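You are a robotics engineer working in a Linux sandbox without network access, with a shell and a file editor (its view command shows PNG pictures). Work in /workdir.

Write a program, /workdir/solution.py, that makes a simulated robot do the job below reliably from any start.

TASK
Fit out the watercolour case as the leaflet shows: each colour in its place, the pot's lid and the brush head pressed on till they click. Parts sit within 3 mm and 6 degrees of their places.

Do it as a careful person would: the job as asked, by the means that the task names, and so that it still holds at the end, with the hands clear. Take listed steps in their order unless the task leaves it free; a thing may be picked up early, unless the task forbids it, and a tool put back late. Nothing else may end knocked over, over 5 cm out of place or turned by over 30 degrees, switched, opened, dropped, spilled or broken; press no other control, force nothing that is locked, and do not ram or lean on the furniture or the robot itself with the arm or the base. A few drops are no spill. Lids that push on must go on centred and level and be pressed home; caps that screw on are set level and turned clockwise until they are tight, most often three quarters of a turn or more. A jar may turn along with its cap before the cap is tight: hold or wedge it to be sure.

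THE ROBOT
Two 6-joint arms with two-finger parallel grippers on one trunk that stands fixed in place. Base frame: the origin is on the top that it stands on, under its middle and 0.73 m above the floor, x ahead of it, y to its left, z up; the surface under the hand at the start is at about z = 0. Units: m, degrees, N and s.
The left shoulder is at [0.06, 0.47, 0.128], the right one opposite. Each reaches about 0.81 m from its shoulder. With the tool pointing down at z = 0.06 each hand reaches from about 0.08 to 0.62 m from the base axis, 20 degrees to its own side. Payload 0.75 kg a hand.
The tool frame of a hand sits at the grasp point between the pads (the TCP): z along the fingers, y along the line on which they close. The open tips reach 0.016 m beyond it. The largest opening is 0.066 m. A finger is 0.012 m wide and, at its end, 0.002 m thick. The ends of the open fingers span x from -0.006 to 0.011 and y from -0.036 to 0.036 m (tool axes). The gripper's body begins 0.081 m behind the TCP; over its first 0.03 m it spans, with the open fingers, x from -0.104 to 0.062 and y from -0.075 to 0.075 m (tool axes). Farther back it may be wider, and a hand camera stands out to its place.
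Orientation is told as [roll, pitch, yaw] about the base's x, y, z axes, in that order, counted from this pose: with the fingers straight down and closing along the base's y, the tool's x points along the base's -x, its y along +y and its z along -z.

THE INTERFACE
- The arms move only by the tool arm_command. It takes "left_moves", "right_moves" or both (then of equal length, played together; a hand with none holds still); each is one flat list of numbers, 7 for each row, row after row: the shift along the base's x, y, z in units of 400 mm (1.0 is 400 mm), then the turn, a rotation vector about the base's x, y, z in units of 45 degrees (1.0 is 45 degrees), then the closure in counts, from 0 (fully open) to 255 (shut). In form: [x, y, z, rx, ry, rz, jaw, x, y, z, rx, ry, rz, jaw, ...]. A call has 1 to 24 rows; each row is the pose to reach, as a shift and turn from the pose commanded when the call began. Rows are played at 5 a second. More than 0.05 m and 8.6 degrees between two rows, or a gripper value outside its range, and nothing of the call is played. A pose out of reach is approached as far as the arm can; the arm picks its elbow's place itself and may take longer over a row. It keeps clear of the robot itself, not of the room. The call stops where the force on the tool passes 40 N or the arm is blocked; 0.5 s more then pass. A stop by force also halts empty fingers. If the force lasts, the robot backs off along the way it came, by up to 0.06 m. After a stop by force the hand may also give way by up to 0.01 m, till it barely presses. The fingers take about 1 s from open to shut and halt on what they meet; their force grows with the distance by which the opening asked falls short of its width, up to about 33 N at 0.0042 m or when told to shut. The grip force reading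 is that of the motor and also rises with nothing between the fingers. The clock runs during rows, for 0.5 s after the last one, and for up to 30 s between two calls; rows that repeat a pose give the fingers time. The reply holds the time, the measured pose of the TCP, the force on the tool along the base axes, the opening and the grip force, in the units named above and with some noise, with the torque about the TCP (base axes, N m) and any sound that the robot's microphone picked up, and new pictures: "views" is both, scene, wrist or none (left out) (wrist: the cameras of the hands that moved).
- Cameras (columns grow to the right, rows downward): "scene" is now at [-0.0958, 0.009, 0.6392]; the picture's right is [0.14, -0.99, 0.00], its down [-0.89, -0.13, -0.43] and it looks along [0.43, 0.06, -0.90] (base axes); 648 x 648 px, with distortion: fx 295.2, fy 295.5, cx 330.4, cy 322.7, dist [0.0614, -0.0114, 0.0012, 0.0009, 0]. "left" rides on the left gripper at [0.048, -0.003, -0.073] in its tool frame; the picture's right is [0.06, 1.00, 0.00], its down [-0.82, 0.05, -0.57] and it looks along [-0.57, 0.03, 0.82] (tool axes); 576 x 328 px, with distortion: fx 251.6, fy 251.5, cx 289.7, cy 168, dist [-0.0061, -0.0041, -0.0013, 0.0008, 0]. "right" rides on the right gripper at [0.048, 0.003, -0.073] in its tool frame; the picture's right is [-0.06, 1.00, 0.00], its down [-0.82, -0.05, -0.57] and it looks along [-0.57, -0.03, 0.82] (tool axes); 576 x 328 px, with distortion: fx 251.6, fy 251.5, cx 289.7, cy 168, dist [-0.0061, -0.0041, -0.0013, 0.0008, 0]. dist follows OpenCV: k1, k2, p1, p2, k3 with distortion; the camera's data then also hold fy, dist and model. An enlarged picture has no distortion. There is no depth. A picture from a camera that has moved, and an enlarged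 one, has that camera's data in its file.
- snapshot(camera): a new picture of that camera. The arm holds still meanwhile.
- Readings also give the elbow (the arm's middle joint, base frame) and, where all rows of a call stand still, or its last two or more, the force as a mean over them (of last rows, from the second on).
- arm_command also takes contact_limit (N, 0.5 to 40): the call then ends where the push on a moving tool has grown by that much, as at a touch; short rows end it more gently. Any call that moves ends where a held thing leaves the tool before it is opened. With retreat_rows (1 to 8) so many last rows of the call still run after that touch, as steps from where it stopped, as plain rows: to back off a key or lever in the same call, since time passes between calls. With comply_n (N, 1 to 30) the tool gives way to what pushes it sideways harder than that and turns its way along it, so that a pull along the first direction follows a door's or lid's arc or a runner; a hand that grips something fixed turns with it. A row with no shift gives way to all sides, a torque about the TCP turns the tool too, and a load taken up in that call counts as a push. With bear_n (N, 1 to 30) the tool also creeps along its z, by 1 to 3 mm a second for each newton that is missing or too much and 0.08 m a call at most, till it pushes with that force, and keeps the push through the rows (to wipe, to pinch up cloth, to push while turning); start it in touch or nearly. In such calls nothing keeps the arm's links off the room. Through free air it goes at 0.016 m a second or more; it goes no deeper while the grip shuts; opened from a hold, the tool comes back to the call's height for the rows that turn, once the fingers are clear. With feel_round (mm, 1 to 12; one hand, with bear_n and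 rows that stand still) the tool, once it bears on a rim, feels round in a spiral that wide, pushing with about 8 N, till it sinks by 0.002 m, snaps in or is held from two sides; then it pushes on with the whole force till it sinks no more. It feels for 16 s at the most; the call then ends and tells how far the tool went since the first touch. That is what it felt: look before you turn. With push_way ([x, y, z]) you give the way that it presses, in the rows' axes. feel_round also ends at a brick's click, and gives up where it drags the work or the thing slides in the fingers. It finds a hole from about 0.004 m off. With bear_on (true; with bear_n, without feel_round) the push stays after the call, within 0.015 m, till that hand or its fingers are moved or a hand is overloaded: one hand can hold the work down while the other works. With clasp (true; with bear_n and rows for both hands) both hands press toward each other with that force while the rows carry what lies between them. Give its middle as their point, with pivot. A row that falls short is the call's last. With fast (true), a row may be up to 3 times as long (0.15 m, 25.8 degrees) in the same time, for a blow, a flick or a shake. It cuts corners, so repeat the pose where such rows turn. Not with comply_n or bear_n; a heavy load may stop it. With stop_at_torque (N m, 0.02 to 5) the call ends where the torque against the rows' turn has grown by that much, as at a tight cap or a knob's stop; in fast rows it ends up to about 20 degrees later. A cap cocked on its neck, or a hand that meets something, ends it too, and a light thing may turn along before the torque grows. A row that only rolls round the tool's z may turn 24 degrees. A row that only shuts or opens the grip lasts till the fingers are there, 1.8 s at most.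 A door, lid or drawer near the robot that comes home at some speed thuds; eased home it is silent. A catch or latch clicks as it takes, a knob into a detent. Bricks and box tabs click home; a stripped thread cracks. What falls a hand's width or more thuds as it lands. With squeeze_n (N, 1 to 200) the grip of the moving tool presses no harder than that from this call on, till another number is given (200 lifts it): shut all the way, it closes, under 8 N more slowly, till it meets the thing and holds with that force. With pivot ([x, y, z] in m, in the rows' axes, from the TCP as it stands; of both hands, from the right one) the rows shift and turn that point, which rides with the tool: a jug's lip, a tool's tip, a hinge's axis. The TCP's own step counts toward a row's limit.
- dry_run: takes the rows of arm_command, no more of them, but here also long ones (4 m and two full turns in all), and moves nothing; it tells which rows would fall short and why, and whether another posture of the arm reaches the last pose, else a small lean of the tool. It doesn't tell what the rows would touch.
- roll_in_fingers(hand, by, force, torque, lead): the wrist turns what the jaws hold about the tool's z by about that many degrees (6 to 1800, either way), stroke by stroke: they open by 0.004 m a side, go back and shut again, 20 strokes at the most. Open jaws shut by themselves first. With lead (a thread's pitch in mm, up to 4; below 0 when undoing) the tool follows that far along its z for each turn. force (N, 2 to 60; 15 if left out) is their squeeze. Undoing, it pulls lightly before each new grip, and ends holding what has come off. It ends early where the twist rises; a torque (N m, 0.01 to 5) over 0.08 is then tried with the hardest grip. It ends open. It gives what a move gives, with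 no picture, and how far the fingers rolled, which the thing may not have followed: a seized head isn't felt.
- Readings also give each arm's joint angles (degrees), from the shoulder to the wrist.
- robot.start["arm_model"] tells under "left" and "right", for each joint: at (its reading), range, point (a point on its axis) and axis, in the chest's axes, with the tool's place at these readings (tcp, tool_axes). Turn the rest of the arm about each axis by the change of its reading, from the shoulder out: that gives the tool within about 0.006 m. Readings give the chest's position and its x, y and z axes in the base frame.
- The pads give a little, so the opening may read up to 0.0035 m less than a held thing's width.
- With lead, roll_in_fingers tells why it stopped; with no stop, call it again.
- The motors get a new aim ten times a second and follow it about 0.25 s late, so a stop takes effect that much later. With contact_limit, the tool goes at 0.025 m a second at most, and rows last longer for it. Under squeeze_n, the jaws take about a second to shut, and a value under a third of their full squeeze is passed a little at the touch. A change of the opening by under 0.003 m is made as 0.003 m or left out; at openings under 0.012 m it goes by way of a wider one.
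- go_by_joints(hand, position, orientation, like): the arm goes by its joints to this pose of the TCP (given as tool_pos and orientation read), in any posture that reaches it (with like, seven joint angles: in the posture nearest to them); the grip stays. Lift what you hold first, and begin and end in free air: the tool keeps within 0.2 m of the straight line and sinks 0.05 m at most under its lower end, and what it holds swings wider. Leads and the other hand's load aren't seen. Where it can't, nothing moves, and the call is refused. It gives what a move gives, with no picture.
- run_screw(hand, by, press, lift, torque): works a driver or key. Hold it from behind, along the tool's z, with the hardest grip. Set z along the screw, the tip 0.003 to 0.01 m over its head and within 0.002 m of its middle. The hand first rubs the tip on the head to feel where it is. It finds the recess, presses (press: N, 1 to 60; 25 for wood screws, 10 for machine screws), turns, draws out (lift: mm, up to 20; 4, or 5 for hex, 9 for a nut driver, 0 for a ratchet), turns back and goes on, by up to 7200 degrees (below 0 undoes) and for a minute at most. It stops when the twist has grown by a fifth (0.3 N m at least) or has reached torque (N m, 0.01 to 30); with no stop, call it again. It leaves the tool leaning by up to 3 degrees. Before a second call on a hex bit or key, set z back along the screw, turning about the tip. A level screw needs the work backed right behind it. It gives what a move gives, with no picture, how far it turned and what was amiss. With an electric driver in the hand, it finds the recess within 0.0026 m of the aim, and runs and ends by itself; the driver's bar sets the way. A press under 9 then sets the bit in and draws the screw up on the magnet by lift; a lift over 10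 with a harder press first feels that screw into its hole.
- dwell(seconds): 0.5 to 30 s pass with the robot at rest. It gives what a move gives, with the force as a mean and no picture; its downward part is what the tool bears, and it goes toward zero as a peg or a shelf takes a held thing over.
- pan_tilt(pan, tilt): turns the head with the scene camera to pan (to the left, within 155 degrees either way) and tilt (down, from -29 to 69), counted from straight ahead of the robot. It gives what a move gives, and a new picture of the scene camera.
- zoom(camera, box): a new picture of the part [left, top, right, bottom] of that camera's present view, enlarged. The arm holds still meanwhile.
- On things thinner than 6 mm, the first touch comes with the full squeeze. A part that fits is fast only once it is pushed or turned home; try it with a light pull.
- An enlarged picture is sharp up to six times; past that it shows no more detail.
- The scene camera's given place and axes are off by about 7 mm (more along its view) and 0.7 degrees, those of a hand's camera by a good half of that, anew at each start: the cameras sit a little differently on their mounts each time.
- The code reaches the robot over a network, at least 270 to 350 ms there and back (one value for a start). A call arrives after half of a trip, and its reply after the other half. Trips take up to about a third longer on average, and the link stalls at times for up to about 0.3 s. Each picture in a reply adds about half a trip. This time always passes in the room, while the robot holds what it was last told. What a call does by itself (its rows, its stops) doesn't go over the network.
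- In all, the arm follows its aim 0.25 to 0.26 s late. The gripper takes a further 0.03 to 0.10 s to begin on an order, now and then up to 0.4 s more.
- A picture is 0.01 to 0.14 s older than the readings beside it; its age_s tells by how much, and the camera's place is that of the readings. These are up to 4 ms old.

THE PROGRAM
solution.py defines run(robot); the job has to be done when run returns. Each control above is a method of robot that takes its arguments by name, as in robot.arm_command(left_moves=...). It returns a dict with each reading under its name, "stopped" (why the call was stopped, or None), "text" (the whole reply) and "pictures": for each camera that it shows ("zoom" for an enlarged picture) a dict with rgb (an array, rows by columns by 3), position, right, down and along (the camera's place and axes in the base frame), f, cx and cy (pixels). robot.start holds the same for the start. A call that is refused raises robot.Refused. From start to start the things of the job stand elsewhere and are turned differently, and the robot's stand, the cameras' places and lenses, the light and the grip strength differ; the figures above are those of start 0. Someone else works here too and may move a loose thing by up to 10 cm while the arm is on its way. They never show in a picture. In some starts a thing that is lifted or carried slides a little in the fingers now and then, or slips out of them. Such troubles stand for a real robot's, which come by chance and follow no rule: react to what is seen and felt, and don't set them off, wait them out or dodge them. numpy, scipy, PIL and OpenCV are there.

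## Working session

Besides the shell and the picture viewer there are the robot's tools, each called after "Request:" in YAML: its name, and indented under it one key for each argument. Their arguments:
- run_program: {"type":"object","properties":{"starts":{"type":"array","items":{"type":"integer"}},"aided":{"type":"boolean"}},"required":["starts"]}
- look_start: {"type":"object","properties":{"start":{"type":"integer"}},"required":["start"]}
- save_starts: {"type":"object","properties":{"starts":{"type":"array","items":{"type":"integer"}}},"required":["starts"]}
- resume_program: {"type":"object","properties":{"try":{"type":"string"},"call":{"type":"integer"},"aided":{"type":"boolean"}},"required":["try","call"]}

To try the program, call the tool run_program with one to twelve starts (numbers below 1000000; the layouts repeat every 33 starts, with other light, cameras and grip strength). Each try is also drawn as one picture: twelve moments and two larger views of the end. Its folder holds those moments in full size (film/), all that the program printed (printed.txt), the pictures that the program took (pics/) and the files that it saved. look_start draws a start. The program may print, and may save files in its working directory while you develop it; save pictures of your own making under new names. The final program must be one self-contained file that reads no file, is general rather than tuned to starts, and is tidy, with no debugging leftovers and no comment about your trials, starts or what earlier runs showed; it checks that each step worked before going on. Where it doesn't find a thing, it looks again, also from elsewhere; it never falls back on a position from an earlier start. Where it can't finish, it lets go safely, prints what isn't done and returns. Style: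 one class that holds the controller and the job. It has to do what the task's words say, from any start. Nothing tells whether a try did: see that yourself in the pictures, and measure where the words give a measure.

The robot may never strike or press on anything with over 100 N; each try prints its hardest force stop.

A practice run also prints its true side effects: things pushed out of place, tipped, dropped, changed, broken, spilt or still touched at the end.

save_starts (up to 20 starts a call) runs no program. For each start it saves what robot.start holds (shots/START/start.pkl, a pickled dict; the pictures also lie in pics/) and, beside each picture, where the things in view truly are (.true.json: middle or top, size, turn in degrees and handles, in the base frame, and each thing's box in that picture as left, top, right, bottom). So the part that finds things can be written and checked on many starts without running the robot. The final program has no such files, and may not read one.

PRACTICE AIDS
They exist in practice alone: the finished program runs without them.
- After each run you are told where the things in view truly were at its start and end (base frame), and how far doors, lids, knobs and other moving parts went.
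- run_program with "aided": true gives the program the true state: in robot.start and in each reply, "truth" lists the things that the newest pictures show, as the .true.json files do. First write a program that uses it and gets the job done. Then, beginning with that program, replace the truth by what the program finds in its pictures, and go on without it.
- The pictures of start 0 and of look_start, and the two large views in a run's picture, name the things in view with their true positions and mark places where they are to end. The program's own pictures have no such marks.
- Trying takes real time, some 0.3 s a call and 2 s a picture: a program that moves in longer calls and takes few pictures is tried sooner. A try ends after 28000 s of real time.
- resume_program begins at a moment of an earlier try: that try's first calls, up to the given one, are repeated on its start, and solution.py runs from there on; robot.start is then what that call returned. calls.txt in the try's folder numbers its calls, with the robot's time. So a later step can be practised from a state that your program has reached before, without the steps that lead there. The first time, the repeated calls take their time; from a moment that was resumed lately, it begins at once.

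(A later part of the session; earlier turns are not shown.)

```bash
cd /workdir; cat src/e_job.py src/f_detect.py
```

```text
class Job:
    """The robot's controller and the job."""

    def __init__(self, robot):
        self.robot, self.time = robot, 0
        self.troubles = RuntimeError, ValueError, IndexError, cv2.error, robot.Refused
        self.arms = [self.make_arm(name) for name in ("left", "right")]
        self.lenses = dict(robot.start["pictures"])
        self.scene_pose = None
        self.casts = {}
        self.board = self.case = self.leaflet = None
        self.things, self.places, self.doubts, self.earlier = [], [], [], []
        self.grasps = {model.name: grasps(model) for model in PARTS}
        self.random = np.random.default_rng(0)

    # ------------------------------------------------------------ moving

    def make_arm(self, name):
        start = self.robot.start
        arm = SimpleNamespace(name=name, jaw=0, bias=np.zeros(6), offsets=np.zeros(6), base=np.eye(4),
                              drift=np.eye(4), held=None, grasp=None, width=0,
                              parked=False, anchored=False, clicked=False,
                              links=arm_links(start["arm_model"][name], start["chest position"]))
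        self.read(arm, start)
        arm.aim = arm.q
        arm.stated_mount = inverse(forward(arm.links, arm.q)) @ camera_pose(start["pictures"][name])
        arm.mount = inverse(TIPS) @ arm.stated_mount
        return arm

    def read(self, arm, reply):
        rotation = Rotation.from_euler("xyz", reply[arm.name + "_orientation"], degrees=True)
        pose = rigid(rotation.as_matrix(), 1000 * np.array(reply[arm.name + "_tool_pos"])) @ DOWN
        arm.q = backward(arm.links, pose)
        arm.opening = 1000 * reply[arm.name + "_width"]
        self.time = reply["t"]
        arm.clicked |= any(sound in str(reply.get("heard")) for sound in ("snap", "click"))
        arm.force = np.array(reply.get(arm.name + "_mean force", reply[arm.name + "_contact_force"]))

    def tool(self, arm, q=None):
        """Where the tool truly is, by the calibration, when the joints read q."""
        bare = forward(arm.links, (arm.q if q is None else q) + arm.offsets)
        return arm.drift @ arm.base @ bare @ TIPS

    def joints(self, arm, tool):
        bare = inverse(arm.drift @ arm.base) @ tool @ inverse(TIPS)
        return backward(arm.links, bare) - arm.offsets

    def rows(self, arm, aims, jaw):
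        start = forward(arm.links, arm.aim)
        units = np.repeat([400, 45 * DEG], 3)
        rows = [[*(gap(pose, start) / units), jaw] for pose in forward(arm.links, aims)]
        return {arm.name + "_moves": np.ravel(rows).tolist()}

    def play(self, arm, aims, **options):
        """Plays these joint aims as rows, in as many calls as needed."""
        for first in range(0, len(aims), 24):
            part = aims[first:first + 24]
            reply = self.robot.arm_command(**self.rows(arm, part, arm.jaw), views="none", **options)
            self.read(arm, reply)
            arm.aim = part[-1]
            if reply["stopped"] or "out of reach" in reply["text"]:
                arm.aim, arm.anchored = arm.q + lead(arm.q, 0) + arm.bias, False
                raise RuntimeError(reply["stopped"] or "the %s hand can't get there" % arm.name)

    def move(self, arm, path, pace=40, free=True):
        """Moves through these joint angles at pace mm a row; in free air, it learns the aims' bias."""
        path, aims = np.vstack([arm.q, np.clip(path, *(POSTURE + [[-3 * DEG], [3 * DEG]]))]), [arm.aim]
        for start, goal in zip(path, path[1:]):
            heading = np.sign(goal - start) * (np.abs(goal - start) > 1e-6)
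            for q, share, step in ((start, 0.7, 40), (goal, 1, pace)):
                aim = q + lead(q, share * heading) + arm.bias
                poses = forward(arm.links, np.linspace(aims[-1], aim, 9))
                steps = np.array([gap(a, b) for a, b in zip(poses, poses[1:])]).reshape(8, 2, 3)
                count = int(8 * (np.linalg.norm(steps, axis=2) / [step, 8 * DEG]).max()) + 1
                aims += [*np.linspace(aims[-1], aim, count + 1)[1:]]
        self.play(arm, np.array([*aims[1:], aim]))
        if free and arm.anchored:
            arm.bias = arm.bias + 0.4 * np.clip(goal - arm.q, -DEG, DEG)
            arm.anchored = np.abs(arm.bias).max() < 1.5 * DEG
        elif free:
            arm.aim, arm.bias = arm.q + lead(arm.q, heading), np.zeros(6)
            arm.anchored = np.abs(goal - start).max() > 3 * DEG

    def slopes(self, arm, point):
        """How a frame that rides on the tool moves (6 rows) with each joint (6 columns)."""
        here = self.tool(arm) @ point
        nearby = self.tool(arm, arm.q + 1e-4 * np.eye(6)) @ point
        return np.array([gap(near, here) for near in nearby]).T / 1e-4

    def reach(self, arm, pose, tolerance=1.0, pace=12, tries=10, upright=0.7):
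        """Moves the tool straight to a pose, till it, or the foot of what it holds, is there.

        An error along the arc of the shoulder counts by the share upright.
        """
        levers, foot = (20, 20, 20), np.eye(4)
        if arm.held:
            model = arm.held.shape
            size, foot = model.half[:2].max(), inverse(arm.grasp) @ shift(-model.half[2] * Z)
            levers = max(size / 2, 8), max(size / 2, 8), 3 if model.is_round else 0.8 * size
        weights, left, stalls = np.diag([1, 1, upright, *levers]), np.inf, 0
        for _ in range(tries):
            start, slopes = self.tool(arm), self.slopes(arm, foot)
            weights[:2, 2] = -slopes[:2, 1] / slopes[2, 1]
            way, error = gap(pose, start), weights @ gap(pose @ foot, start @ foot)
            before, left = left, np.linalg.norm(error)
            if left < tolerance:
                break
            stalls += left > max(5, 0.75 * before)
            if stalls > 1:
                raise RuntimeError("the %s hand is held up" % arm.name)
            if left < 2.5:
                path = arm.q + thrifty_step(weights @ slopes, error)
            else:
                shares = np.linspace(0, 1, 2 + int(np.linalg.norm(way[:3]) / 40))[1:]
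                path = self.joints(arm, np.array([nudged(start, share * way) for share in shares]))
            self.move(arm, path, pace)

    def swung(self, arm, q, rise):
        """Joint angles that raise the tool by the shoulder alone, which scatters least sideways."""
        lever = np.linalg.norm((self.tool(arm, q)[:3, 3] - arm.links.shoulder)[:2])
        return q - np.eye(6)[1] * rise / lever

    def grip(self, arm, opening, **options):
        arm.jaw = float(np.clip(255 * (1 - opening / FULL_OPENING), 0, 255))
        self.play(arm, np.array([arm.aim] * 2), **options)

    def raised(self, arm, pose, height):
        """Joint angles for a tool pose lifted to a height, and drawn in where that is out of reach."""
        pose = shift(max(height - pose[2, 3], 0) * Z) @ pose
        inward = unit((arm.links.shoulder - pose[:3, 3]) * [1, 1, 0])
        q = self.joints(arm, shift(np.outer(np.arange(0, 200, 4), inward)) @ pose)
        return q[np.argmax(q[:, 2] > POSTURE[0, 2] - 4 * DEG)]

    def rise(self, arm, height):
        tool = self.tool(arm)
        self.move(arm, self.raised(arm, tool, tool[2, 3] + height), 8)

    def travel(self, arm, goal):
        """Takes the tool up, across and down to a pose, on the lowest way that is clear."""
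        arm.drift, arm.parked = np.eye(4), False
        start, points = self.tool(arm), gripper_points(arm.opening)
        if arm.held:
            load = carry(inverse(arm.grasp), arm.held.shape.hull)
            points = np.vstack([points, np.column_stack([load, np.zeros(len(load))])])
        obstacles, routes = self.obstacles(arm.held), []
        for height in min(start[2, 3], goal[2, 3]) + np.arange(0, 240, 12):
            first, last = self.raised(arm, start, height), self.raised(arm, goal, height)
            halfway = self.tool(arm, (first + last) / 2)
            inward = unit(([300, 0.6 * arm.links.shoulder[1], 0] - halfway[:3, 3]) * [1, 1, 0])
            for detour in (0, 120):
                route = [first, self.raised(arm, shift(detour * inward) @ halfway, height), last]
                poses = self.tool(arm, np.linspace(route[:2], route[1:], 25).reshape(-1, 6))
                room = min(clearance(poses, points, obstacles).min(), 16)
                routes.append((height + 0.3 * detour - 40 * room, route))
            if min(routes, key=lambda entry: entry[0])[0] < height - 40 * 16:
                break
        route = min(routes, key=lambda entry: entry[0])[1]
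        path = [arm.q]
        for q in [*route, self.joints(arm, goal)]:
            if np.abs(q - path[-1]).max() > 0.05 * DEG:
                path.append(q)
        self.move(arm, path[1:] or path, 30 if arm.held else 45)

    def park(self, arm):
        """Takes the arm out of the scene camera's view."""
        side = np.sign(arm.links.shoulder[1])
        pose = shift(arm.links.shoulder + [230, 110 * side, 130]) @ turn(Z, 25 * DEG * side) @ DOWN
        if self.case:
            self.travel(arm, self.tool(arm, backward(arm.links, pose)))
        else:
            self.move(arm, backward(arm.links, pose))
        arm.parked = True

    def make_room(self, worker):
        """Parks every arm but the one that is to work."""
        for arm in self.arms:
            if arm is not worker and not arm.parked:
                self.park(arm)

    # ------------------------------------------------------------ looking

    def zoom(self, camera, pose, points):
        """An enlarged picture from the camera, which stands at pose, that takes in these points."""
        lens = self.lenses[camera]
        size = np.array(lens["rgb"].shape[1::-1])
        local = carry(inverse(pose), points)
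        local[:, 2] = np.maximum(local[:, 2], 0.5 * np.abs(local[:, :2]).max(1))
        matrix = np.array([[lens["f"], 0, lens["cx"]], [0, lens["f"], lens["cy"]], [0, 0, 1]])
        pixels = cv2.projectPoints(local, np.zeros(3), np.zeros(3), matrix,
                                   np.array(lens.get("dist", np.zeros(5))))[0][:, 0]
        low, high = np.clip(pixels.min(0), 0, size), np.clip(pixels.max(0), 0, size)
        half = size / 2 * max(((high - low) / size).max(), 1 / 6)
        middle = np.clip((low + high) / 2, half, size - half)
        box = np.r_[middle - half, middle + half].round().astype(int).tolist()
        return self.robot.zoom(camera=camera, box=box)["pictures"]["zoom"]

    def scene_view(self, centre, half):
        corners = centre + grid((-1, 1), (-1, 1), (-1, 1)) * half
        return make_view(self.zoom("scene", self.scene_pose, corners), self.scene_pose)

    def hand_view(self, arm, points):
        picture = self.zoom(arm.name, self.tool(arm) @ arm.mount, points)
        arm.q = backward(arm.links, camera_pose(picture) @ inverse(arm.stated_mount))
        view = make_view(picture, self.tool(arm) @ arm.mount)
        sections = np.hstack([finger_corners(arm.opening, depth) for depth in (0, 70)])
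        for finger in carry(self.tool(arm), sections):
            hull = cv2.convexHull(project(view, finger).round().astype(np.int32))
            cv2.fillConvexPoly(view.free, hull, 0)
        view.free, view.shade = cv2.erode(view.free, np.ones((9, 9), np.uint8)), 0.45
        return view

    def find_case(self):
        """Finds the case and its board, and calibrates the scene camera on them."""
        middle, level = np.array([380, 60, 26.0]), leeway((50, 50, 0.01), (0.01, 0.01, 10))
        for pan, tilt in ((8, 58), (0, 62), (16, 54)):
            self.scene_pose = camera_pose(self.robot.pan_tilt(pan=pan, tilt=tilt)["pictures"]["scene"])
            view = self.scene_view(middle, (220, 330, 0))
            poses = shift(middle) @ turn(Z, DEG * np.arange(-30, 31, 2))
            scores, shifts = search(view, CASE.edges, poses, shift(middle), 200, 2.5, count=64)
            best = np.unravel_index(scores.argmax(), scores.shape)
            case = SimpleNamespace(shape=CASE, pose=shift(shifts[best[1:]]) @ poses[best[0]])
            view = self.scene_view(case.pose[:3, 3], (170, 420, 0))
            fit(view, [(case, level)], camera=leeway(10, 1), reaches=(5, 4, 3, 2))
            board = SimpleNamespace(shape=BOARD, pose=case.pose @ shift(-20 * Z))
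            fit(view, [(case, level), (board, level)], camera=leeway(10, 1), reaches=(5, 4, 3, 2, 2))
            self.scene_pose = view.pose
            view = self.scene_view(case.pose[:3, 3], (105, 145, 12))
            fit(view, [(case, level)], camera=leeway(1, 0.05), reaches=(5, 4, 3, 2))
            if case.match > 0.45:
                self.case, self.board, self.scene_pose = case, board, view.pose
                self.things, self.places = [board, case], places_in(case)
                self.balance(view, "scene")
                return self.find_leaflet()
        raise RuntimeError("the case is not to be seen")

    def find_leaflet(self):
        """Finds where along the back of the board the leaflet stands."""
        face = self.case.pose @ shift((195, 0, -26)) @ turn(Y, -60 * DEG) @ shift(LEAFLET.half[0] * X)
        pose = face @ shift(-LEAFLET.half[2] * Z)
        view = self.scene_view(face[:3, 3], (80, 400, 130))
        scores, shifts = search(view, LEAFLET.edges, pose[None], face, 180, 2.5, count=64)
        level = np.abs(shifts @ face[:3, 0]) < 15
        best = shifts[level][scores[0, level].argmax()]
        self.leaflet = SimpleNamespace(shape=LEAFLET, pose=shift(best) @ pose)

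    def follow_case(self):
        """Measures the case anew, as it can slide in its cleats, and moves its contents along."""
        view, before = self.scene_view(self.case.pose[:3, 3], (115, 155, 12)), self.case.pose
        starts = [before, *matches(view, self.case, 15, grid([0], [0], range(-3, 4)), others=self.things)]
        starts = [shift((before - start)[2, 3] * Z) @ start for start in starts]
        fit_best(view, self.case, starts, [(self.case, leeway((5, 5, 0.01), (0.01, 0.01, 2)))], self.things)
        if self.case.match < 0.35:
            self.case.pose = before
        for place in self.places:
            if place.thing:
                place.thing.pose = self.case.pose @ inverse(before) @ place.thing.pose

    # ------------------------------------------------------------ finding parts

    def supports(self):
        return [self.board, self.case] + [place.thing for place in self.places
                                          if place.thing and place.shape is CARRIER]

    def ground(self, points, margin=0.0):
        """Height of the table, the board, the case or a fitted carrier under these points."""
        height = np.zeros(points.shape[:-1])
        for thing in self.supports():
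            local = spin(inverse(thing.pose), points - thing.pose[:3, 3])
            over = (np.abs(local[..., :2]) < thing.shape.half[:2] + margin).all(-1)
            height[over] = thing.pose[2, 3] + thing.shape.half[2]
        return height

    def balance(self, view, camera):
        """Works out how white looks in a view, from the table, the board and the case."""
        pixels = grid(*[np.linspace(5, size - 5, 20) for size in view.free.shape[::-1]])
        eye, pixels = view.pose[:3, 3], pixels[in_sight(view, pixels)]
        rays = spin(view.pose, np.column_stack([(pixels - view.centre) / view.f, np.ones(len(pixels))]))
        low, high = (eye + rays * (level - eye[2]) / rays[:, 2:] for level in (12, 39))
        height = np.where(self.ground(high) > 20, self.ground(high), self.ground(low))
        colours = np.array([np.ones(3), SLATE, WOOD, np.ones(3)])[np.digitize(height, (6, 20, 41))]
        ratios = sample(view.smooth, pixels) / colours + 1e-3
        on_table = (np.abs(carry(inverse(self.case.pose), low)[:, :2]) < (200, 460)).all(1)
        ratios = ratios[on_table] if on_table.sum() > 60 else ratios
        cast = self.casts.setdefault(camera, np.median(ratios / ratios.mean(1, keepdims=True), 0))
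        level = ratios.mean(1)
        plain = np.argsort((ratios / cast).std(1) / level)[:len(level) * 2 // 3]
        view.white = cast * np.percentile(level[plain], 70)
        rim = carry(self.board.pose, grid((-1, 1), (-1, 1), [1])[[0, 1, 3, 2, 0]] * BOARD.half)
        for a, b in zip(rim, rim[1:]):
            points = np.linspace(a, b, 80)
            points = points[(points - view.pose[:3, 3]) @ view.pose[:3, 2] > 40]
            cv2.polylines(view.free, [project(view, points).round().astype(np.int32)], False, 0, 6)
        return view

    def vacant_seats(self, model):
        return [self.seat(place) for place in self.places
                if place.shape is model and place.base.thing and not place.thing]

    def settle(self, view, thing):
        """Slides a thing along its line of sight to where it rests best; returns the misfit."""
        place = thing.pose[:3, 3]
        ray = place - view.pose[:3, 3]
        hull = spin(thing.pose, thing.shape.hull)
        lows = np.arange(0, 96.0)
        places = place + np.outer((lows - hull[:, 2].min() - place[2]) / ray[2], ray)
        points = places[:, None] + hull
        sunk = (self.ground(points, -2) - points[..., 2]).max(1).clip(0)
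        flat = lies_flat(thing.pose)
        if flat:
            misfit = sunk + (lows - self.ground(places, 1)).clip(0)
        else:
            clear = points[..., 2] - self.ground(points, 2)
            raised = hull[:, 2] > hull[:, 2].min() + 8
            misfit = sunk + clear.min(1).clip(0) + 0.6 * clear[:, raised].min(1).clip(0)
        for seat in self.vacant_seats(thing.shape):
            away = np.linalg.norm(places - seat[:3, 3] - (0 if flat else 3) * Z, axis=1)
            misfit = np.where(away < (2 if flat else 4), away / 20 - 0.2, misfit)
        thing.pose = rigid(thing.pose[:3, :3], places[np.argmin(misfit - 0.001 * lows)])
        return misfit.min()

    def candidates(self, view, model, centre, extent):
        """Spots at which the picture may show this model, each with a merit and some rough poses."""
        cell = 3.0 if model is CARRIER else 2.0
        poses = attitudes(model, cell)
        upright = poses[:, 2, 2] > 0.999
        blocks = int(np.ceil(extent * max(model.half[2], 7) / view.pose[2, 3] / cell / 0.9))
        spots = []
        for offset in grid(*[(np.arange(blocks) * 2 + 1 - blocks) * extent / blocks] * 2):
            middle = np.r_[centre[:2] + offset, model.half[2]]
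            middle[2] += max(8, self.ground(middle[None])[0] - 4)
            scores, shifts = search(view, model.edges, shift(middle) @ poses, shift(middle),
                                    extent / blocks + cell, cell)
            scores[upright] *= 1.1
            best = scores.max(0)
            for i, j in np.argwhere((best == cv2.dilate(best, np.ones((7, 7)))) & (best > 0.36)):
                near = np.s_[max(i - 3, 0):i + 4, max(j - 3, 0):j + 4]
                local = scores[(slice(None), *near)].reshape(len(poses), -1)
                top = np.r_[np.argmax(local.max(1) * upright), np.argsort(-local.max(1))[:32]]
                rough = shift(middle + shifts[near].reshape(-1, 3)[local[top].argmax(1)]) @ poses[top]
                merit = local[top].max(1) * colour_fit(view, model, rough)
                chosen = np.unique(np.r_[0, 1 + np.argsort(-merit[1:])[:5]])
                spots.append(SimpleNamespace(view=view, merit=merit.max(), place=rough[merit.argmax(), :3, 3],
                                             poses=rough[chosen[merit[chosen] > 0.7 * merit.max()]]))
        return [spot for spot in spots if spot.merit > 0.25]

    def examine(self, view, model, pose, others, extent=3):
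        """Refines a rough pose, and rates (.score) how well the picture shows the model there."""
        thing = SimpleNamespace(shape=model, pose=pose, view=view, looks=0)
        scale = pixels_per_mm(view, pose[:3, 3])
        if lies_flat(pose):
            prior, turns = leeway((5, 5, 1), (0.7, 0.7, 10)), grid([0], [0], (-6, -3, 0, 3, 6))
        else:
            step = min(5, 100 / model.half.max())
            prior, turns = leeway((5, 5, 1.5), 10), step * grid(*[range(-2, 3)] * 3)
        self.settle(view, thing)
        thing.pose = matches(view, thing, extent, turns, others=others)[0]
        fit(view, [(thing, prior)], others, reaches=(round(1.5 + scale), 3, 2))
        misfit = self.settle(view, thing)
        fit(view, [(thing, prior)], others, reaches=(round(2.2 + scale / 3), 3, 2, 2))
        thing.paints = paint_misfits(view, thing, others) if model is PAN else 0
        colour = colour_fit(view, model, thing.pose[None], others)[0]
        thing.score = (thing.match * colour * min(1, thing.share + 0.3) - 0.03 * misfit
                       + 0.06 * (pose[2, 2] > 0.999) - 0.04 * (pose[2, 2] < -0.1))
        return thing

    def off_limits(self, place):
        """Whether a place lies off the table, in the leaflet or among the neighbour's work."""
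        across = carry(inverse(self.case.pose), place[None])[0, 1]
        _, y, z = carry(inverse(self.leaflet.pose), place[None])[0]
        return not -428 < across < 505 or (abs(y) < LEAFLET.half[1] and z < LEAFLET.half[2] + 3)

    def may_be_cell(self, pan):
        """Whether a pan may be just an empty cell of a carrier, which looks grey or unpainted."""
        colourless = min(pan.paints.max(1).min(), pan.paints[:, list(PAINTS).index("grey")].min()) < 0.7
        expected = any(thing.shape is PAN and apart(thing.pose, pan.pose) < 15 for thing in self.earlier)
        return colourless and not expected and self.ground(pan.pose[None, :3, 3], 8)[0] > 41

    def overlaps(self, view, place, things):
        """Whether, in a view, one of these things takes up a place."""
        eye, supports = view.pose[:3, 3], self.supports()
        loose = [thing for thing in things if all(thing is not support for support in supports)]
        return (covered(place[None] + 10 * unit(place - eye), eye, loose)[0]
                or any(np.linalg.norm(thing.pose[:3, 3] - place) < 10 for thing in loose))

    def detect(self, spots, model, count, others):
        """The things of this model at these spots that don't overlap any other, the best first."""
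        examined, kept = [], []
        for spot in sorted(spots, key=lambda spot: -spot.merit):
            sure = [thing for thing in examined if thing.score > model.sure]
            if len(examined) > 4 * count + 3 or (len(sure) >= count and len(examined) > count + 1):
                break
            if self.off_limits(spot.place) or self.overlaps(spot.view, spot.place, others + sure):
                continue
            thing = best_of(self.examine(spot.view, model, pose, others) for pose in spot.poses)
            variants = [] if lies_flat(thing.pose) else [levelled(thing.pose)]
            if model is CARRIER:
                variants += [thing.pose @ shift(way * CELL_PITCH * X) for way in (1, -1)]
            thing = best_of([thing] + [self.examine(spot.view, model, pose, others) for pose in variants])
            if model is PAN and self.may_be_cell(thing):
                thing.score *= 0.5
            examined.append(thing)
        for thing in sorted(examined, key=lambda thing: -thing.score):
            if thing.score > 0.3 and not self.overlaps(thing.view, thing.pose[:3, 3], others + kept):
                kept.append(thing)
        return kept

    def missing(self, model):
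        """How many things of this model are still to be found."""
        wanted = max(1, sum(place.shape is model for place in self.places))
        return wanted - sum(thing.shape is model for thing in self.things)

    def collect(self, tiles, extent):
        """Adds the missing things that these (view, centre) pairs show; returns the doubtful ones.

        A tipped thing is harder to see: it counts as found if it is likely from two sides.
        """
        doubtful = []
        for model in [model for model in PARTS if self.missing(model)]:
            spots = [spot for view, centre in tiles
                     for spot in self.candidates(view, model, centre, extent)]
            for thing in self.detect(spots, model, self.missing(model), self.things):
                twice = thing.pose[2, 2] < 0.99 and any(
                    other.shape is model and is_likely(other) and apart(other.pose, thing.pose) < 5
                    for other in self.doubts)
                if thing.score + 0.12 * twice > model.sure and self.missing(model):
                    self.things.append(thing)
                else:
                    doubtful.append(thing)
        self.doubts += doubtful
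        return sorted(doubtful, key=lambda thing: -thing.score)

    def view_from_side(self, point, distance):
        """Aims a hand camera at a point, from a side that the scene camera misses; returns its arm."""
        away, choices = unit((point - self.scene_pose[:3, 3]) * [1, 1, 0]), []
        for arm in self.arms:
            tools = self.viewpoints(arm, point, distance)
            sides = unit((tools @ arm.mount)[:, :3, 3] - point) @ away
            costs = self.strain(arm, tools) + 8 * np.abs(sides - 0.4) + self.random.uniform(0, 3, len(tools))
            choices += zip(costs, [arm] * len(tools), tools)
        _, arm, tool = min(choices, key=lambda choice: choice[0], default=(None,) * 3)
        if arm:
            self.make_room(arm)
            self.grip(arm, FULL_OPENING)
            self.travel(arm, tool)
        return arm

    def inspect(self, point, distance, follow_up=True):
        """Looks for the missing things around a point, and more closely at what is likely."""
        arm = self.view_from_side(point, distance)
        if arm:
            view = self.hand_view(arm, point + 0.45 * distance * grid((-1, 1), (-1, 1), [0]))
            for doubt in self.collect([(self.balance(view, arm.name), point)], 0.35 * distance)[:2]:
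                if follow_up and is_likely(doubt) and self.missing(doubt.shape):
                    self.inspect(doubt.pose[:3, 3], 0.8 * distance, False)

    def scan(self, x, extent, ys):
        """Searches two rows of squares, x before and behind the case's middle, with the scene camera."""
        tiles = [(self.balance(self.scene_view(centre, (extent + 30, extent + 30, 0)), "scene"), centre)
                 for centre in carry(self.case.pose, grid((-x, x), ys, [-11]))]
        return self.collect(tiles, extent)

    def survey(self):
        """Finds the loose parts with the scene camera; the hands' cameras settle what is doubtful."""
        self.make_room(None)
        self.follow_case()
        self.earlier, self.doubts = self.loose(), []
        self.things = [self.board, self.case] + [place.thing for place in self.places if place.thing]
        doubtful = self.scan(135, 135, (-300, -30, 240, 430))
        if any(self.missing(place.shape) for place in self.places):
            doubtful += self.scan(320, 70, (-350, -210, -70, 70, 210, 350))
        for hint in self.earlier + sorted(doubtful, key=lambda thing: -thing.score)[:12]:
            point = hint.pose[:3, 3]
            taken = any(apart(thing.pose, hint.pose) < 12 for thing in self.things)
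            if hint.shape is not STAND and self.missing(hint.shape) and not taken:
                self.inspect(point, 260 if hint.shape is CARRIER else 190)

    def look_around(self, place):
        """Searches the whole work area with the hands' cameras for the part that belongs in a place."""
        spots = grid((-230, -115, 0, 115, 230), np.arange(460, -400, -120), [-11])
        spots[:, :2] += self.random.uniform(-25, 25, 2)
        side = 1 if place.shape is PAN else -1
        for point in carry(self.case.pose, spots[np.argsort(-side * spots[:, 1], kind="stable")]):
            self.inspect(point, 240)
            if self.choose(place):
                return
        raise RuntimeError("the %s is not to be found" % place.name)
```

```bash
cd /workdir; cat src/g_plan.py src/h_calibrate.py
```

```text
    # ------------------------------------------------------------ planning

    def obstacles(self, *ignored):
        """The parts and what stands fixed: table, cleats, leaflet, wall, neighbour, robot."""
        foot = self.case.pose @ shift(-self.case.pose[2, 3] * Z)
        fixed = [solid((3000, 3000, 100), shift(-50 * Z)),
                 solid((210, 40, 44), foot), solid((40, 292, 44), foot),
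                 solid(2 * LEAFLET.half + [100, 16, 10], self.leaflet.pose),
                 solid((100, 3000, 2000), foot @ shift(415 * X)),
                 solid((330, 600, 24), foot @ shift(-725 * Y)),
                 solid((290, 600, 150), foot @ shift(-755 * Y)),
                 solid((130, 130, 1400), np.eye(4), True)]
        for arm in self.arms:
            base = shift(arm.links.shoulder * [1, 1, 0])
            fixed += [solid((216, 216, 24), base, True), solid((160, 160, 340), base, True)]
        return fixed + [thing for thing in self.things if all(thing is not i for i in ignored)]

    def strain(self, arm, tools):
        """A cost of the arm's posture at each tool pose; infinite out of reach."""
        q = self.joints(arm, tools)
        slack = np.minimum(q - POSTURE[0], POSTURE[1] - q) / DEG
        lean = angle_between(tools[..., :3, 2], -Z) / DEG
        cost = np.exp(-slack.clip(0) / 12) @ [1, 1, 5, 1, 2, 1] + (lean / 25) ** 2
        folded = q[:, 2] > 120 * DEG
        if folded.any():
            cost[folded] += (22 - room_to_base(arm.links, q[folded])).clip(0) / 4
        return np.where((slack.min(-1) > 0) & (lean < 65), cost, np.inf)

    def grasp_costs(self, arm, model, pose, obstacles, wanted=True):
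        """For each grasp of a model at this pose, its least cost and the tool pose that has it."""
        options = self.grasps[model.name]
        tools = pose @ symmetries(model)[:, None] @ options.poses
        cost = np.where(wanted & (tools[..., 2, 2] < -0.4), options.costs, np.inf)
        for lift in (0, 30):
            open_ = np.isfinite(cost)
            if open_.any():
                cost[open_] += self.strain(arm, shift(lift * Z) @ tools[open_]) / 2
        for width in np.unique(options.widths):
            open_ = np.isfinite(cost) & (options.widths == width)
            if open_.any():
                room = clearance(tools[open_], gripper_points(width + 8), obstacles)
                cost[open_] += np.where(room > 0.3, 3 / (room.clip(0) + 0.5), np.inf)
        return cost.min(0), tools[cost.argmin(0), np.arange(cost.shape[1])]

    def is_allowed(self, arm, tool):
        """Whether the robot lets a hand come this near to its base, as a dry run tells."""
        inward = unit((arm.links.shoulder - tool[:3, 3]) * [1, 1, 0])
        outside, q = self.joints(arm, shift([60 * Z - 100 * inward, 4 * inward - 3 * Z]) @ tool)
        if room_to_base(arm.links, q) > 22:
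            return True
        aims = np.vstack([np.linspace(arm.aim, outside, 12)[1:], q + lead(q, 0)])
        return "short" not in self.robot.dry_run(**self.rows(arm, aims, 85))["text"]

    def resting_poses(self, thing, near, count=200):
        """Free places where a thing can be put down, level, on the way to a point."""
        model, poses = thing.shape, []
        _table, *obstacles = self.obstacles(thing, self.board)
        hull = np.pad(model.hull, ((0, 0), (0, 1)))
        faces = [Z] if thing.pose[2, 2] > 0.4 else [Z, Z, X, Y][:3 if model.is_round else 4]
        for _ in range(12 * count):
            face = faces[len(poses) % len(faces)]
            pose = turn(Z, self.random.uniform(0, 2 * np.pi)) @ levelled(np.eye(4), face)
            pose[:2, 3] = self.case.pose[:2, 3] + self.random.uniform((-230, -380), (140, 380))
            points = carry(pose, model.hull)
            ground = np.r_[self.ground(points, 6), self.ground(points, -6)]
            if np.ptp(ground) < 1 and ground[0] < 20:
                pose[2, 3] = ground[0] - points[:, 2].min()
                poses.append(pose)
        poses = np.array(poses)
        room = clearance(poses, hull, obstacles)
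        detour = sum(np.linalg.norm(poses[:, :3, 3] - end, axis=1) for end in (thing.pose[:3, 3], near))
        cost = np.where(room > 10, detour / 250 + 20 / room.clip(1), np.inf)
        best = [i for i in np.argsort(cost)[:count] if np.isfinite(cost[i])]
        return poses[best], cost[best]

    def plan(self, thing, seat=None, variety=0):
        """The next transfer that brings a thing to its seat, or just aside: arm, grasp and goal.

        Random costs of up to variety lead to other grasps than those that have failed.
        """
        model, obstacles, plans = thing.shape, self.obstacles(thing), []
        picks = ends = [self.grasp_costs(arm, model, thing.pose, obstacles) for arm in self.arms]
        for arm, (costs, tools) in zip(self.arms, picks):
            for i in np.flatnonzero(np.isfinite(costs)):
                costs[i] += 0 if self.is_allowed(arm, tools[i]) else np.inf
        whims = variety * self.random.random((2, len(picks[0][0]))) ** 0.3

        def ready(pose):
            return pose[2, 2] > 0.5 or model.is_round

        def consider(side, puts, extra, final):
            cost = picks[side][0] + puts[0] + extra + whims[side]
            best = cost.argmin()
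            grasp = inverse(thing.pose) @ picks[side][1][best]
            plans.append(SimpleNamespace(
                cost=cost[best], arm=self.arms[side], grasp=grasp, final=final,
                width=self.grasps[model.name].widths[best], goal=puts[1][best] @ inverse(grasp)))

        if seat is not None:
            ends = [self.grasp_costs(arm, model, seat, obstacles) for arm in self.arms]
            for side in (0, 1) if ready(thing.pose) else ():
                consider(side, ends[side], 0, True)
        if all(plan.cost > 10 - variety / 2 for plan in plans):
            toward = (thing.pose if seat is None else seat)[:3, 3]
            for pose, detour in zip(*self.resting_poses(thing, toward)):
                puts = [self.grasp_costs(arm, model, pose, obstacles,
                                         np.isfinite(np.minimum(pick[0], end[0])))
                        for arm, pick, end in zip(self.arms, picks, ends)]
                onward = min([25 + 10 * (1 - pose[2, 2])]
                             + [(put[0] + end[0]).min() for put, end in zip(puts, ends) if ready(pose)])
                for side in (0, 1):
                    consider(side, puts[side], 2 + detour + onward, False)
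        best = min(plans, key=lambda plan: plan.cost)
        return best if np.isfinite(best.cost) else None

    def plan_rest(self, arm):
        """A free spot nearby where the arm can put down what it holds."""
        poses, costs = self.resting_poses(arm.held, arm.held.pose[:3, 3])
        tools = poses @ arm.grasp
        room = clearance(tools, gripper_points(arm.opening + 9), self.obstacles(arm.held))
        strain = (self.strain(arm, tools) + self.strain(arm, shift(30 * Z) @ tools)) / 2
        return poses[np.argmin(costs + strain.clip(0, 1e4) + 30 * (1 - room).clip(0))]

    # ------------------------------------------------------------ calibrating

    def viewpoints(self, arm, target, distance):
        """Tool poses from which the hand camera looks down on a point, the easiest first."""
        tools = all_pairs(turn(Z, DEG * np.arange(0, 360, 20)) @ DOWN, turn(Y, DEG * np.arange(-30, 31, 15)))
        in_view = carry(tools @ arm.mount, distance * unit(np.array([[0, -0.3, 1.0]])))[:, 0]
        tools = shift(target - in_view) @ tools
        cost = self.strain(arm, tools)
        cost[clearance(tools, gripper_points(FULL_OPENING), self.obstacles()) < 25] = np.inf
        return tools[[i for i in np.argsort(cost) if np.isfinite(cost[i])]]

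    def calibrate_mount(self, arm):
        """Finds how the hand camera sits relative to the fingertips."""
        corners = grid([0], (-45, 45), (30, -25))
        view = self.hand_view(arm, carry(self.tool(arm), corners))
        view.pose, view.free[:] = arm.mount, 1
        fingers = SimpleNamespace(shape=finger_shape(arm.opening), pose=np.eye(4))
        fingers.pose = matches(view, fingers, 9, depths=np.arange(-12, 13, 2))[0]
        fit(view, [(fingers, leeway(4, 0.3))], reaches=(6, 5, 4, 3, 2, 2))
        arm.mount = inverse(fingers.pose) @ arm.mount
        return fingers.match

    def calibrate(self, arm):
        """Fits the arm's joint offsets and base to sightings of the case from unlike postures."""
        targets = carry(self.case.pose, grid((-50, 50), (-70, 70), [11]))
        tools = np.vstack([self.viewpoints(arm, target, distance)[:14]
                           for target in targets for distance in (215, 260)])
        postures, sightings = self.joints(arm, tools) * [3, 2, 2, 1, 1, 0.7], []
        novelty = -self.strain(arm, tools)

        def misfits(x):
            shoulder = shift(arm.links.shoulder)
            arm.offsets, arm.base = x[:6], nudged(shoulder, x[6:]) @ inverse(shoulder)
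            errors = [gap(self.tool(arm, q), tool) * np.repeat([1, 200], 3) for q, tool in sightings]
            return np.r_[np.ravel(errors), x / np.repeat([3 * DEG, 12, 1.2 * DEG], (6, 3, 3))]

        x = np.zeros(12)
            chosen = novelty.argmax()
            distances = np.linalg.norm(postures - postures[chosen], axis=1)
            novelty = np.minimum(novelty, distances) if tried else distances
            try:
                self.travel(arm, tools[chosen])
            except self.troubles as trouble:
                self.note(trouble)
            if not tried:
                self.calibrate_mount(arm)
            view = self.hand_view(arm, carry(self.case.pose, CASE.hull))
            seen = SimpleNamespace(shape=CASE, pose=self.case.pose)
            rough = len(sightings) < 3
            doubt = 1 if rough else 0.35
            seen.pose = matches(view, seen, 45 * doubt, doubt * grid(*[(-3, 0, 3)] * 2, range(-8, 9, 2)),
                                doubt * np.arange(-14, 15, 7))[0]
            fit(view, [(seen, leeway(15, 5))], reaches=(8, 6, 5, 4, 3, 2, 2))
            if seen.match > 0.45:
                view.pose = self.case.pose @ inverse(seen.pose) @ view.pose
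                self.balance(view, arm.name)
                sightings.append((arm.q, view.pose @ inverse(arm.mount)))
                x = least_squares(misfits, x, loss="soft_l1", x_scale="jac").x
                misfits(x)
            if len(sightings) == 7:
                return
        raise RuntimeError("the %s hand's camera doesn't show the case" % arm.name)
```

```bash
cd /workdir; cat src/i_handle.py
```

```text
    # ------------------------------------------------------------ handling

    def look_at(self, arm, *boxes):
        """A hand view of some (model, pose, margin) boxes."""
        corners = [carry(pose, grid((-1, 1), (-1, 1), (-1, 1)) * (model.half + [margin, margin, 0]))
                   for model, pose, margin in boxes]
        return self.balance(self.hand_view(arm, np.vstack(corners)), arm.name)

    def refind(self, arm, thing):
        """Measures a loose thing with the hand camera, near where it was last seen."""
        model, others = thing.shape, [other for other in self.things if other is not thing]
        view = self.look_at(arm, (model, thing.pose, 22))
        poses = [thing.pose]
        if model is CARRIER:
            poses += [thing.pose @ shift(way * CELL_PITCH * X) for way in (1, -1)]
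        if model is PAN:
            poses += [thing.pose @ turn(X, np.pi)]
        seen = best_of(self.examine(view, model, pose, others, 10) for pose in poses)
        if seen.score < model.sure + 0.1 or not lies_flat(seen.pose):
            spots = self.candidates(view, model, thing.pose[:3, 3], 20)
            seen = best_of([seen, self.examine(view, model, levelled(seen.pose), others),
                            *self.detect(spots, model, 1, others)])
        thing.score = seen.score
        if not is_likely(seen):
            raise RuntimeError("the %s is not where it was" % model.name)
        if model is PAN:
            self.read_paint(view, thing, seen, others)
        thing.pose = nearest_twin(model, seen.pose, thing.pose)

    def read_paint(self, view, pan, seen, others):
        """Adds to what is known of a pan's paint; the paint's outline also tells which face has it."""
        reverse = self.examine(view, PAN, seen.pose @ turn(X, np.pi), others)
        if abs(unit((view.pose - seen.pose)[:3, 3]) @ seen.pose[:3, 2]) > 0.6:
            seen.paints += 12 * np.clip([[-1], [1]] * np.array(seen.match - reverse.match), 0, 0.2)
        if seen.pose[:3, 2] @ pan.pose[:3, 2] < 0:
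            turn_over(seen)
        pan.paints = np.minimum(pan.paints, pan.paints[::-1] + 1.5) + seen.paints

    def approach(self, thing, plan):
        """Brings the hand before a thing and looks at it."""
        arm, tool, obstacles = plan.arm, thing.pose @ plan.grasp, self.obstacles(thing)
        opening = next((opening for opening in np.minimum(plan.width + np.array([18, 13]), FULL_OPENING)
                        if clearance(tool[None], gripper_points(opening), obstacles) > 2), plan.width + 8)
        self.make_room(arm)
        self.grip(arm, opening)
        back = (60 if thing.shape is CARRIER else 32) + self.standing_out(thing.shape, plan.grasp)
        self.travel(arm, tool @ shift(-back * Z))
        self.refind(arm, thing)
        thing.looks += 1

    def standing_out(self, model, grasp):
        """How far a gripped thing reaches up between the fingers."""
        points = carry(inverse(grasp), model.hull)
        return -points[np.abs(points[:, 0]) < 14, 2].min()

    def take(self, thing, plan):
        """Grips a thing and lifts it."""
        arm, tool = plan.arm, thing.pose @ plan.grasp
        self.reach(arm, tool @ shift(-(5 + self.standing_out(thing.shape, plan.grasp)) * Z), 1.3)
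        self.reach(arm, tool, 1.0, 6, 4)
        self.move(arm, arm.q)
        self.grip(arm, 0, squeeze_n=thing.shape.squeeze)
        off = gap(inverse(self.tool(arm)) @ thing.pose, inverse(plan.grasp))
        arm.grasp = inverse(nudged(inverse(plan.grasp), off * [1, 0, 1, 0, 1, 0]))
        arm.held, arm.width, thing.looks = thing, plan.width, 0
        if not plan.width - 7 < arm.opening < plan.width + 2.5:
            raise RuntimeError("the fingers closed to %.0f mm on the %s" % (arm.opening, thing.shape.name))
        self.reach(arm, shift(30 * Z) @ self.tool(arm), 5, 10)

    def measure_grasp(self, arm, others=()):
        """Finds how the held thing sits between the fingers."""
        thing = arm.held
        view = self.look_at(arm, (thing.shape, self.tool(arm) @ inverse(arm.grasp), 12))
        tool = self.tool(arm)
        before = thing.pose = tool @ inverse(arm.grasp)
        for extent, roll, pitch, depth in ((8, 2, 15, 6), (3, 1.5, 5, 3)):
            turns = spin(tool, grid((-roll, 0, roll), np.linspace(-pitch, pitch, 9), [0]))
            starts = [*matches(view, thing, extent, turns, np.linspace(-depth, depth, 5), others, 3),
                      *shift(spin(tool, grid((-1.5, 1.5), [0], (-1.5, 1.5)))) @ thing.pose, thing.pose]
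            fit_best(view, thing, starts, [(thing, leeway((1.5, 0.5, 1), (0.7, 3, 0.7), tool))], others)
            if thing.match > 0.55 and apart(thing.pose, before) < 2:
                break
        if thing.match < 0.3:
            raise RuntimeError("the %s is not seen in the hand" % thing.shape.name)
        thing.pose = nearest_twin(thing.shape, thing.pose, before)
        arm.grasp = inverse(thing.pose) @ tool

    def register(self, arm, place):
        """Corrects the arm's calibration, for the moment, on what the hand camera shows around a place."""
        seat = self.seat(place)
        view = self.look_at(arm, (place.shape, seat, 45))
        if arm.held:
            arm.held.pose = self.tool(arm) @ inverse(arm.grasp)
        priors = [(self.case, None)]
        for other in self.places:
            beside = other.shape is PAN and other.thing and 10 < apart(self.seat(other), seat) < 30
            if other is place.base or beside:
                other.thing.pose = self.seat(other)
                degrees = (0.2, 0.2, 0.5) if other.shape is CARRIER else 1
                priors.append((other.thing, leeway((0.8, 0.8, 0.3), degrees)))
        latest, view.pose = view.pose, inverse(arm.drift) @ view.pose
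        starts = [latest, view.pose]
        for thing, _ in priors:
            found = matches(view, thing, 9, grid([0], [0], (-1, 0, 1)), (-4, -2, 0, 2, 4), self.things, 3)
            starts += [*(thing.pose @ inverse(found) @ view.pose)]
        if place.shape.name in ("dish", "block"):
            priors += [(carrier, None) for carrier in self.supports()[2:]]
        fit_best(view, view, starts, priors, self.things, leeway((3, 3, 1.2), (0.25, 0.25, 0.7)))
        arm.drift = view.pose @ inverse(latest) @ arm.drift

    def seat(self, place):
        return place.base.thing.pose @ place.seat

    def lower(self, arm, goal, height):
        """Lowers the held thing, as far as it goes, to a height above a pose; returns its height."""
        self.move(arm, self.joints(arm, shift(height * Z) @ goal @ arm.grasp), 2.5, free=False)
        return self.height(arm, goal)

    def height(self, arm, goal):
        return (self.tool(arm) @ inverse(arm.grasp) - goal)[2, 3]

    def pushing_aim(self, arm, goal, force):
        """Joint aims under which the soft arm pushes the held thing straight down toward a pose."""
        q = self.joints(arm, shift(self.height(arm, goal) * Z) @ goal @ arm.grasp)
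        give = -self.slopes(arm, inverse(arm.grasp))[2] / STIFFNESS
        return q + lead(q, np.array([0, 0.9, 0.9, 0, 0, 0])) + arm.bias + force * give

    def press(self, arm, goal):
        """Presses the held thing home, harder by steps, till it has clicked."""
        for force in range(6, 48, 4):
            if arm.clicked or arm.force[2] > 33:
                break
            if self.height(arm, goal) < -4:
                raise RuntimeError("the %s has missed its seat" % arm.held.shape.name)
            self.play(arm, np.linspace(arm.aim, self.pushing_aim(arm, goal, force), 3)[[1, 2, 2]])

    def let_go(self, arm):
        thing, width = arm.held, max(arm.opening, arm.width)
        self.move(arm, arm.q, free=False)
        thing.pose, arm.held = self.tool(arm) @ inverse(arm.grasp), None
        self.grip(arm, width + 8)
        back = self.standing_out(thing.shape, arm.grasp)
        self.reach(arm, self.tool(arm) @ shift(-(back + 6) * Z), 3, 8, 2)
        self.reach(arm, self.tool(arm) @ shift(-30 * Z), 5, 20, 2)

    def put_down(self, arm, goal):
        """Sets the held thing down on a free spot."""
        self.travel(arm, shift(18 * Z) @ goal @ arm.grasp)
        self.measure_grasp(arm)
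        self.reach(arm, shift(6 * Z) @ goal @ arm.grasp, 1.5)
        for height in (-3, -6, -9):
            if self.lower(arm, goal, height) > height + 2:
                break
        thing = arm.held
        self.let_go(arm)
        thing.pose = shift((goal - thing.pose)[2, 3] * Z) @ thing.pose

    def aim_at(self, arm, place, goal):
        """Looks at the held thing and at its place; returns the pose that it is to have there."""
        self.measure_grasp(arm)
        self.register(arm, place)
        goal = nearest_twin(place.shape, self.seat(place), goal)
        tool = (goal @ arm.grasp)[None]
        room = clearance(tool, gripper_points(arm.width + 6), self.obstacles(arm.held))
        if room[0] < -2 or np.isinf(self.strain(arm, tool)[0]):
            raise RuntimeError("the %s sits badly in the hand" % place.name)
        return goal

    def plunge(self, arm, goal, place):
        """Lines the held thing up over the rim of its seat and dips it in by the shoulder."""
        rim = shift(place.depth * Z) @ goal
        if self.height(arm, rim) < 1.5:
            self.move(arm, self.swung(arm, arm.q, 4.5 - self.height(arm, rim)), 2.5, free=False)
        above = self.swung(arm, self.joints(arm, rim @ arm.grasp), np.clip(self.height(arm, rim), 2.5, 4.5))
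        self.reach(arm, self.tool(arm, above), 0.4 + 0.2 * place.play, tries=6, upright=0.25)
        self.move(arm, self.swung(arm, arm.q, -4 - self.height(arm, rim)), 2.5, free=False)

    def rub(self, arm, goal, radius, centre):
        """Slides the held thing round on the rim, by the wrist alone, so that it can drop in.

        Returns the centre for the next round, which makes up for where this one has ended.
        """
        model = arm.held.shape
        foot = shift(-model.half[2] * Z)
        radii = radius + np.r_[-1.2, np.linspace(-0.7, 0, 16), -radius * np.array([0.3, 0.6, 1])]
        angles = np.arange(len(radii)) * np.pi / 4
        spiral = centre + turn(Z, angles)[:, :2, 0] * radii[:, None]
        aims = np.tile(self.pushing_aim(arm, goal, 3.5), (len(radii), 1))
        aims[:, 3:5] += spiral @ np.linalg.inv(self.slopes(arm, inverse(arm.grasp) @ foot)[:2, 3:5]).T
        aims[:, 5] += (model is CARRIER) * 0.4 * DEG * radii * np.sin(1.5 * angles)
        self.play(arm, aims)
        astray = ((self.tool(arm) @ inverse(arm.grasp) - goal) @ foot)[:2, 3]
        return np.clip(centre - 0.7 * astray, -2.5, 2.5)

    def has_entered(self, arm, goal, place):
        return self.height(arm, goal) < place.depth - (2.7 if place.shape is CARRIER else 2)

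    def push_home(self, arm, goal, place):
        """Takes the held thing down into the seat that it has entered; tells whether it gets there."""
        may_cock = place.shape.is_round and not place.snaps
        if may_cock:
            self.measure_grasp(arm, [self.case])
        for height in np.arange(place.depth - 7, -5, -4):
            if self.height(arm, goal) < 0.8 or self.lower(arm, goal, height) > height + 4:
                break
        if place.snaps:
            self.press(arm, goal)
            return arm.clicked or self.height(arm, goal) < 1
        if may_cock:
            self.measure_grasp(arm, [self.case])
        lean = angle_between((self.tool(arm) @ inverse(arm.grasp))[:3, 2], goal[:3, 2])
        return self.height(arm, goal) < 3 and lean < 4 * DEG

    def put_in(self, arm, goal, place):
        """Puts the held thing into its place, by what the hand camera shows of both.

        Each failed attempt corrects the aim. The height at which the thing met the rim tells an
        error along the line of sight, and a thing that was half over its seat has tipped toward it.
        """
        self.travel(arm, shift((place.depth + 20) * Z) @ goal @ arm.grasp)
        goal = self.aim_at(arm, place, goal)
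        self.reach(arm, shift((place.depth + 6) * Z) @ goal @ arm.grasp, 1.5)
        arm.clicked, correction, centre = False, np.zeros(3), np.zeros(2)
        for attempt in range(8):
            before, goal = arm.grasp, self.aim_at(arm, place, goal)
            tipped = spin(goal @ before @ inverse(arm.grasp), Z) * [1, 1, 0]
            if attempt and np.linalg.norm(tipped) * place.shape.half[:2].max() > 1:
                correction = correction + 1.2 * unit(tipped)
            scatter = (attempt > 1) * self.random.uniform(-1, 1, 6) * [1.2, 1.2, 0, 0, 0, 0.5 * DEG]
            goal = shift(correction) @ nudged(goal, scatter)
            if not self.has_entered(arm, goal, place):
                self.plunge(arm, goal, place)
            if not self.has_entered(arm, goal, place):
                sight = (self.tool(arm) @ arm.mount - goal)[:3, 3] - (place.depth - place.shape.half[2]) * Z
                step = 0.7 * np.clip(self.height(arm, goal) - place.depth + 0.2, -1, 2) * sight / sight[2]
                correction, goal = correction + step, shift(step) @ goal
            for radius in (2.2, 3, 3.8, 4.6)[:attempt + 3]:
                if not self.has_entered(arm, goal, place):
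                    centre = self.rub(arm, goal, radius, centre)
            if self.has_entered(arm, goal, place):
                if self.push_home(arm, goal, place):
                    place.clicked = arm.clicked
                    return self.let_go(arm)
                self.reach(arm, shift((place.depth + 6) * Z) @ goal @ arm.grasp, 1.5, 5)
        raise RuntimeError("the %s doesn't go in" % place.name)

    def sits(self, view, thing, place):
        """Measures a thing near a place, and tells whether it sits in it."""
        expected, others = thing.pose, self.things
        seat = nearest_twin(thing.shape, self.seat(place), expected)
        starts = [*matches(view, thing, 5, others=others, count=2), expected, seat, *cocked(place, seat)]
        fit_best(view, thing, starts, [(thing, leeway((2, 2, 1), (1.5, 1.5, 3)))], others)
        if thing.match < 0.5:
            thing.pose = expected
            return False
        if place.shape is PAN:
            misfits = paint_misfits(view, thing, others)
            thing.paints = thing.paints + misfits
            if max(misfits[0, place.paint], thing.paints[0, place.paint] - thing.paints.min()) > 1.5:
                return False
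        off = gap(nearest_twin(thing.shape, thing.pose, seat), seat) / (1 + place.snaps)
        proud = off[2] > min(0.3 + place.depth / 3, 2.4)
        if proud or np.linalg.norm(off[:2]) > 2.2 or np.linalg.norm(off[3:]) > 4 * DEG:
            return False
        thing.pose = self.seat(place)
        return True

    def check(self, arm, thing, place):
        """Looks whether a thing sits in its place, and notes the place as filled or vacant."""
        self.register(arm, place)
        view = self.look_at(arm, (thing.shape, self.seat(place), 15))
        done = self.sits(view, thing, place) and (place.clicked or not place.snaps)
        place.thing = thing if done else None
        return done
```

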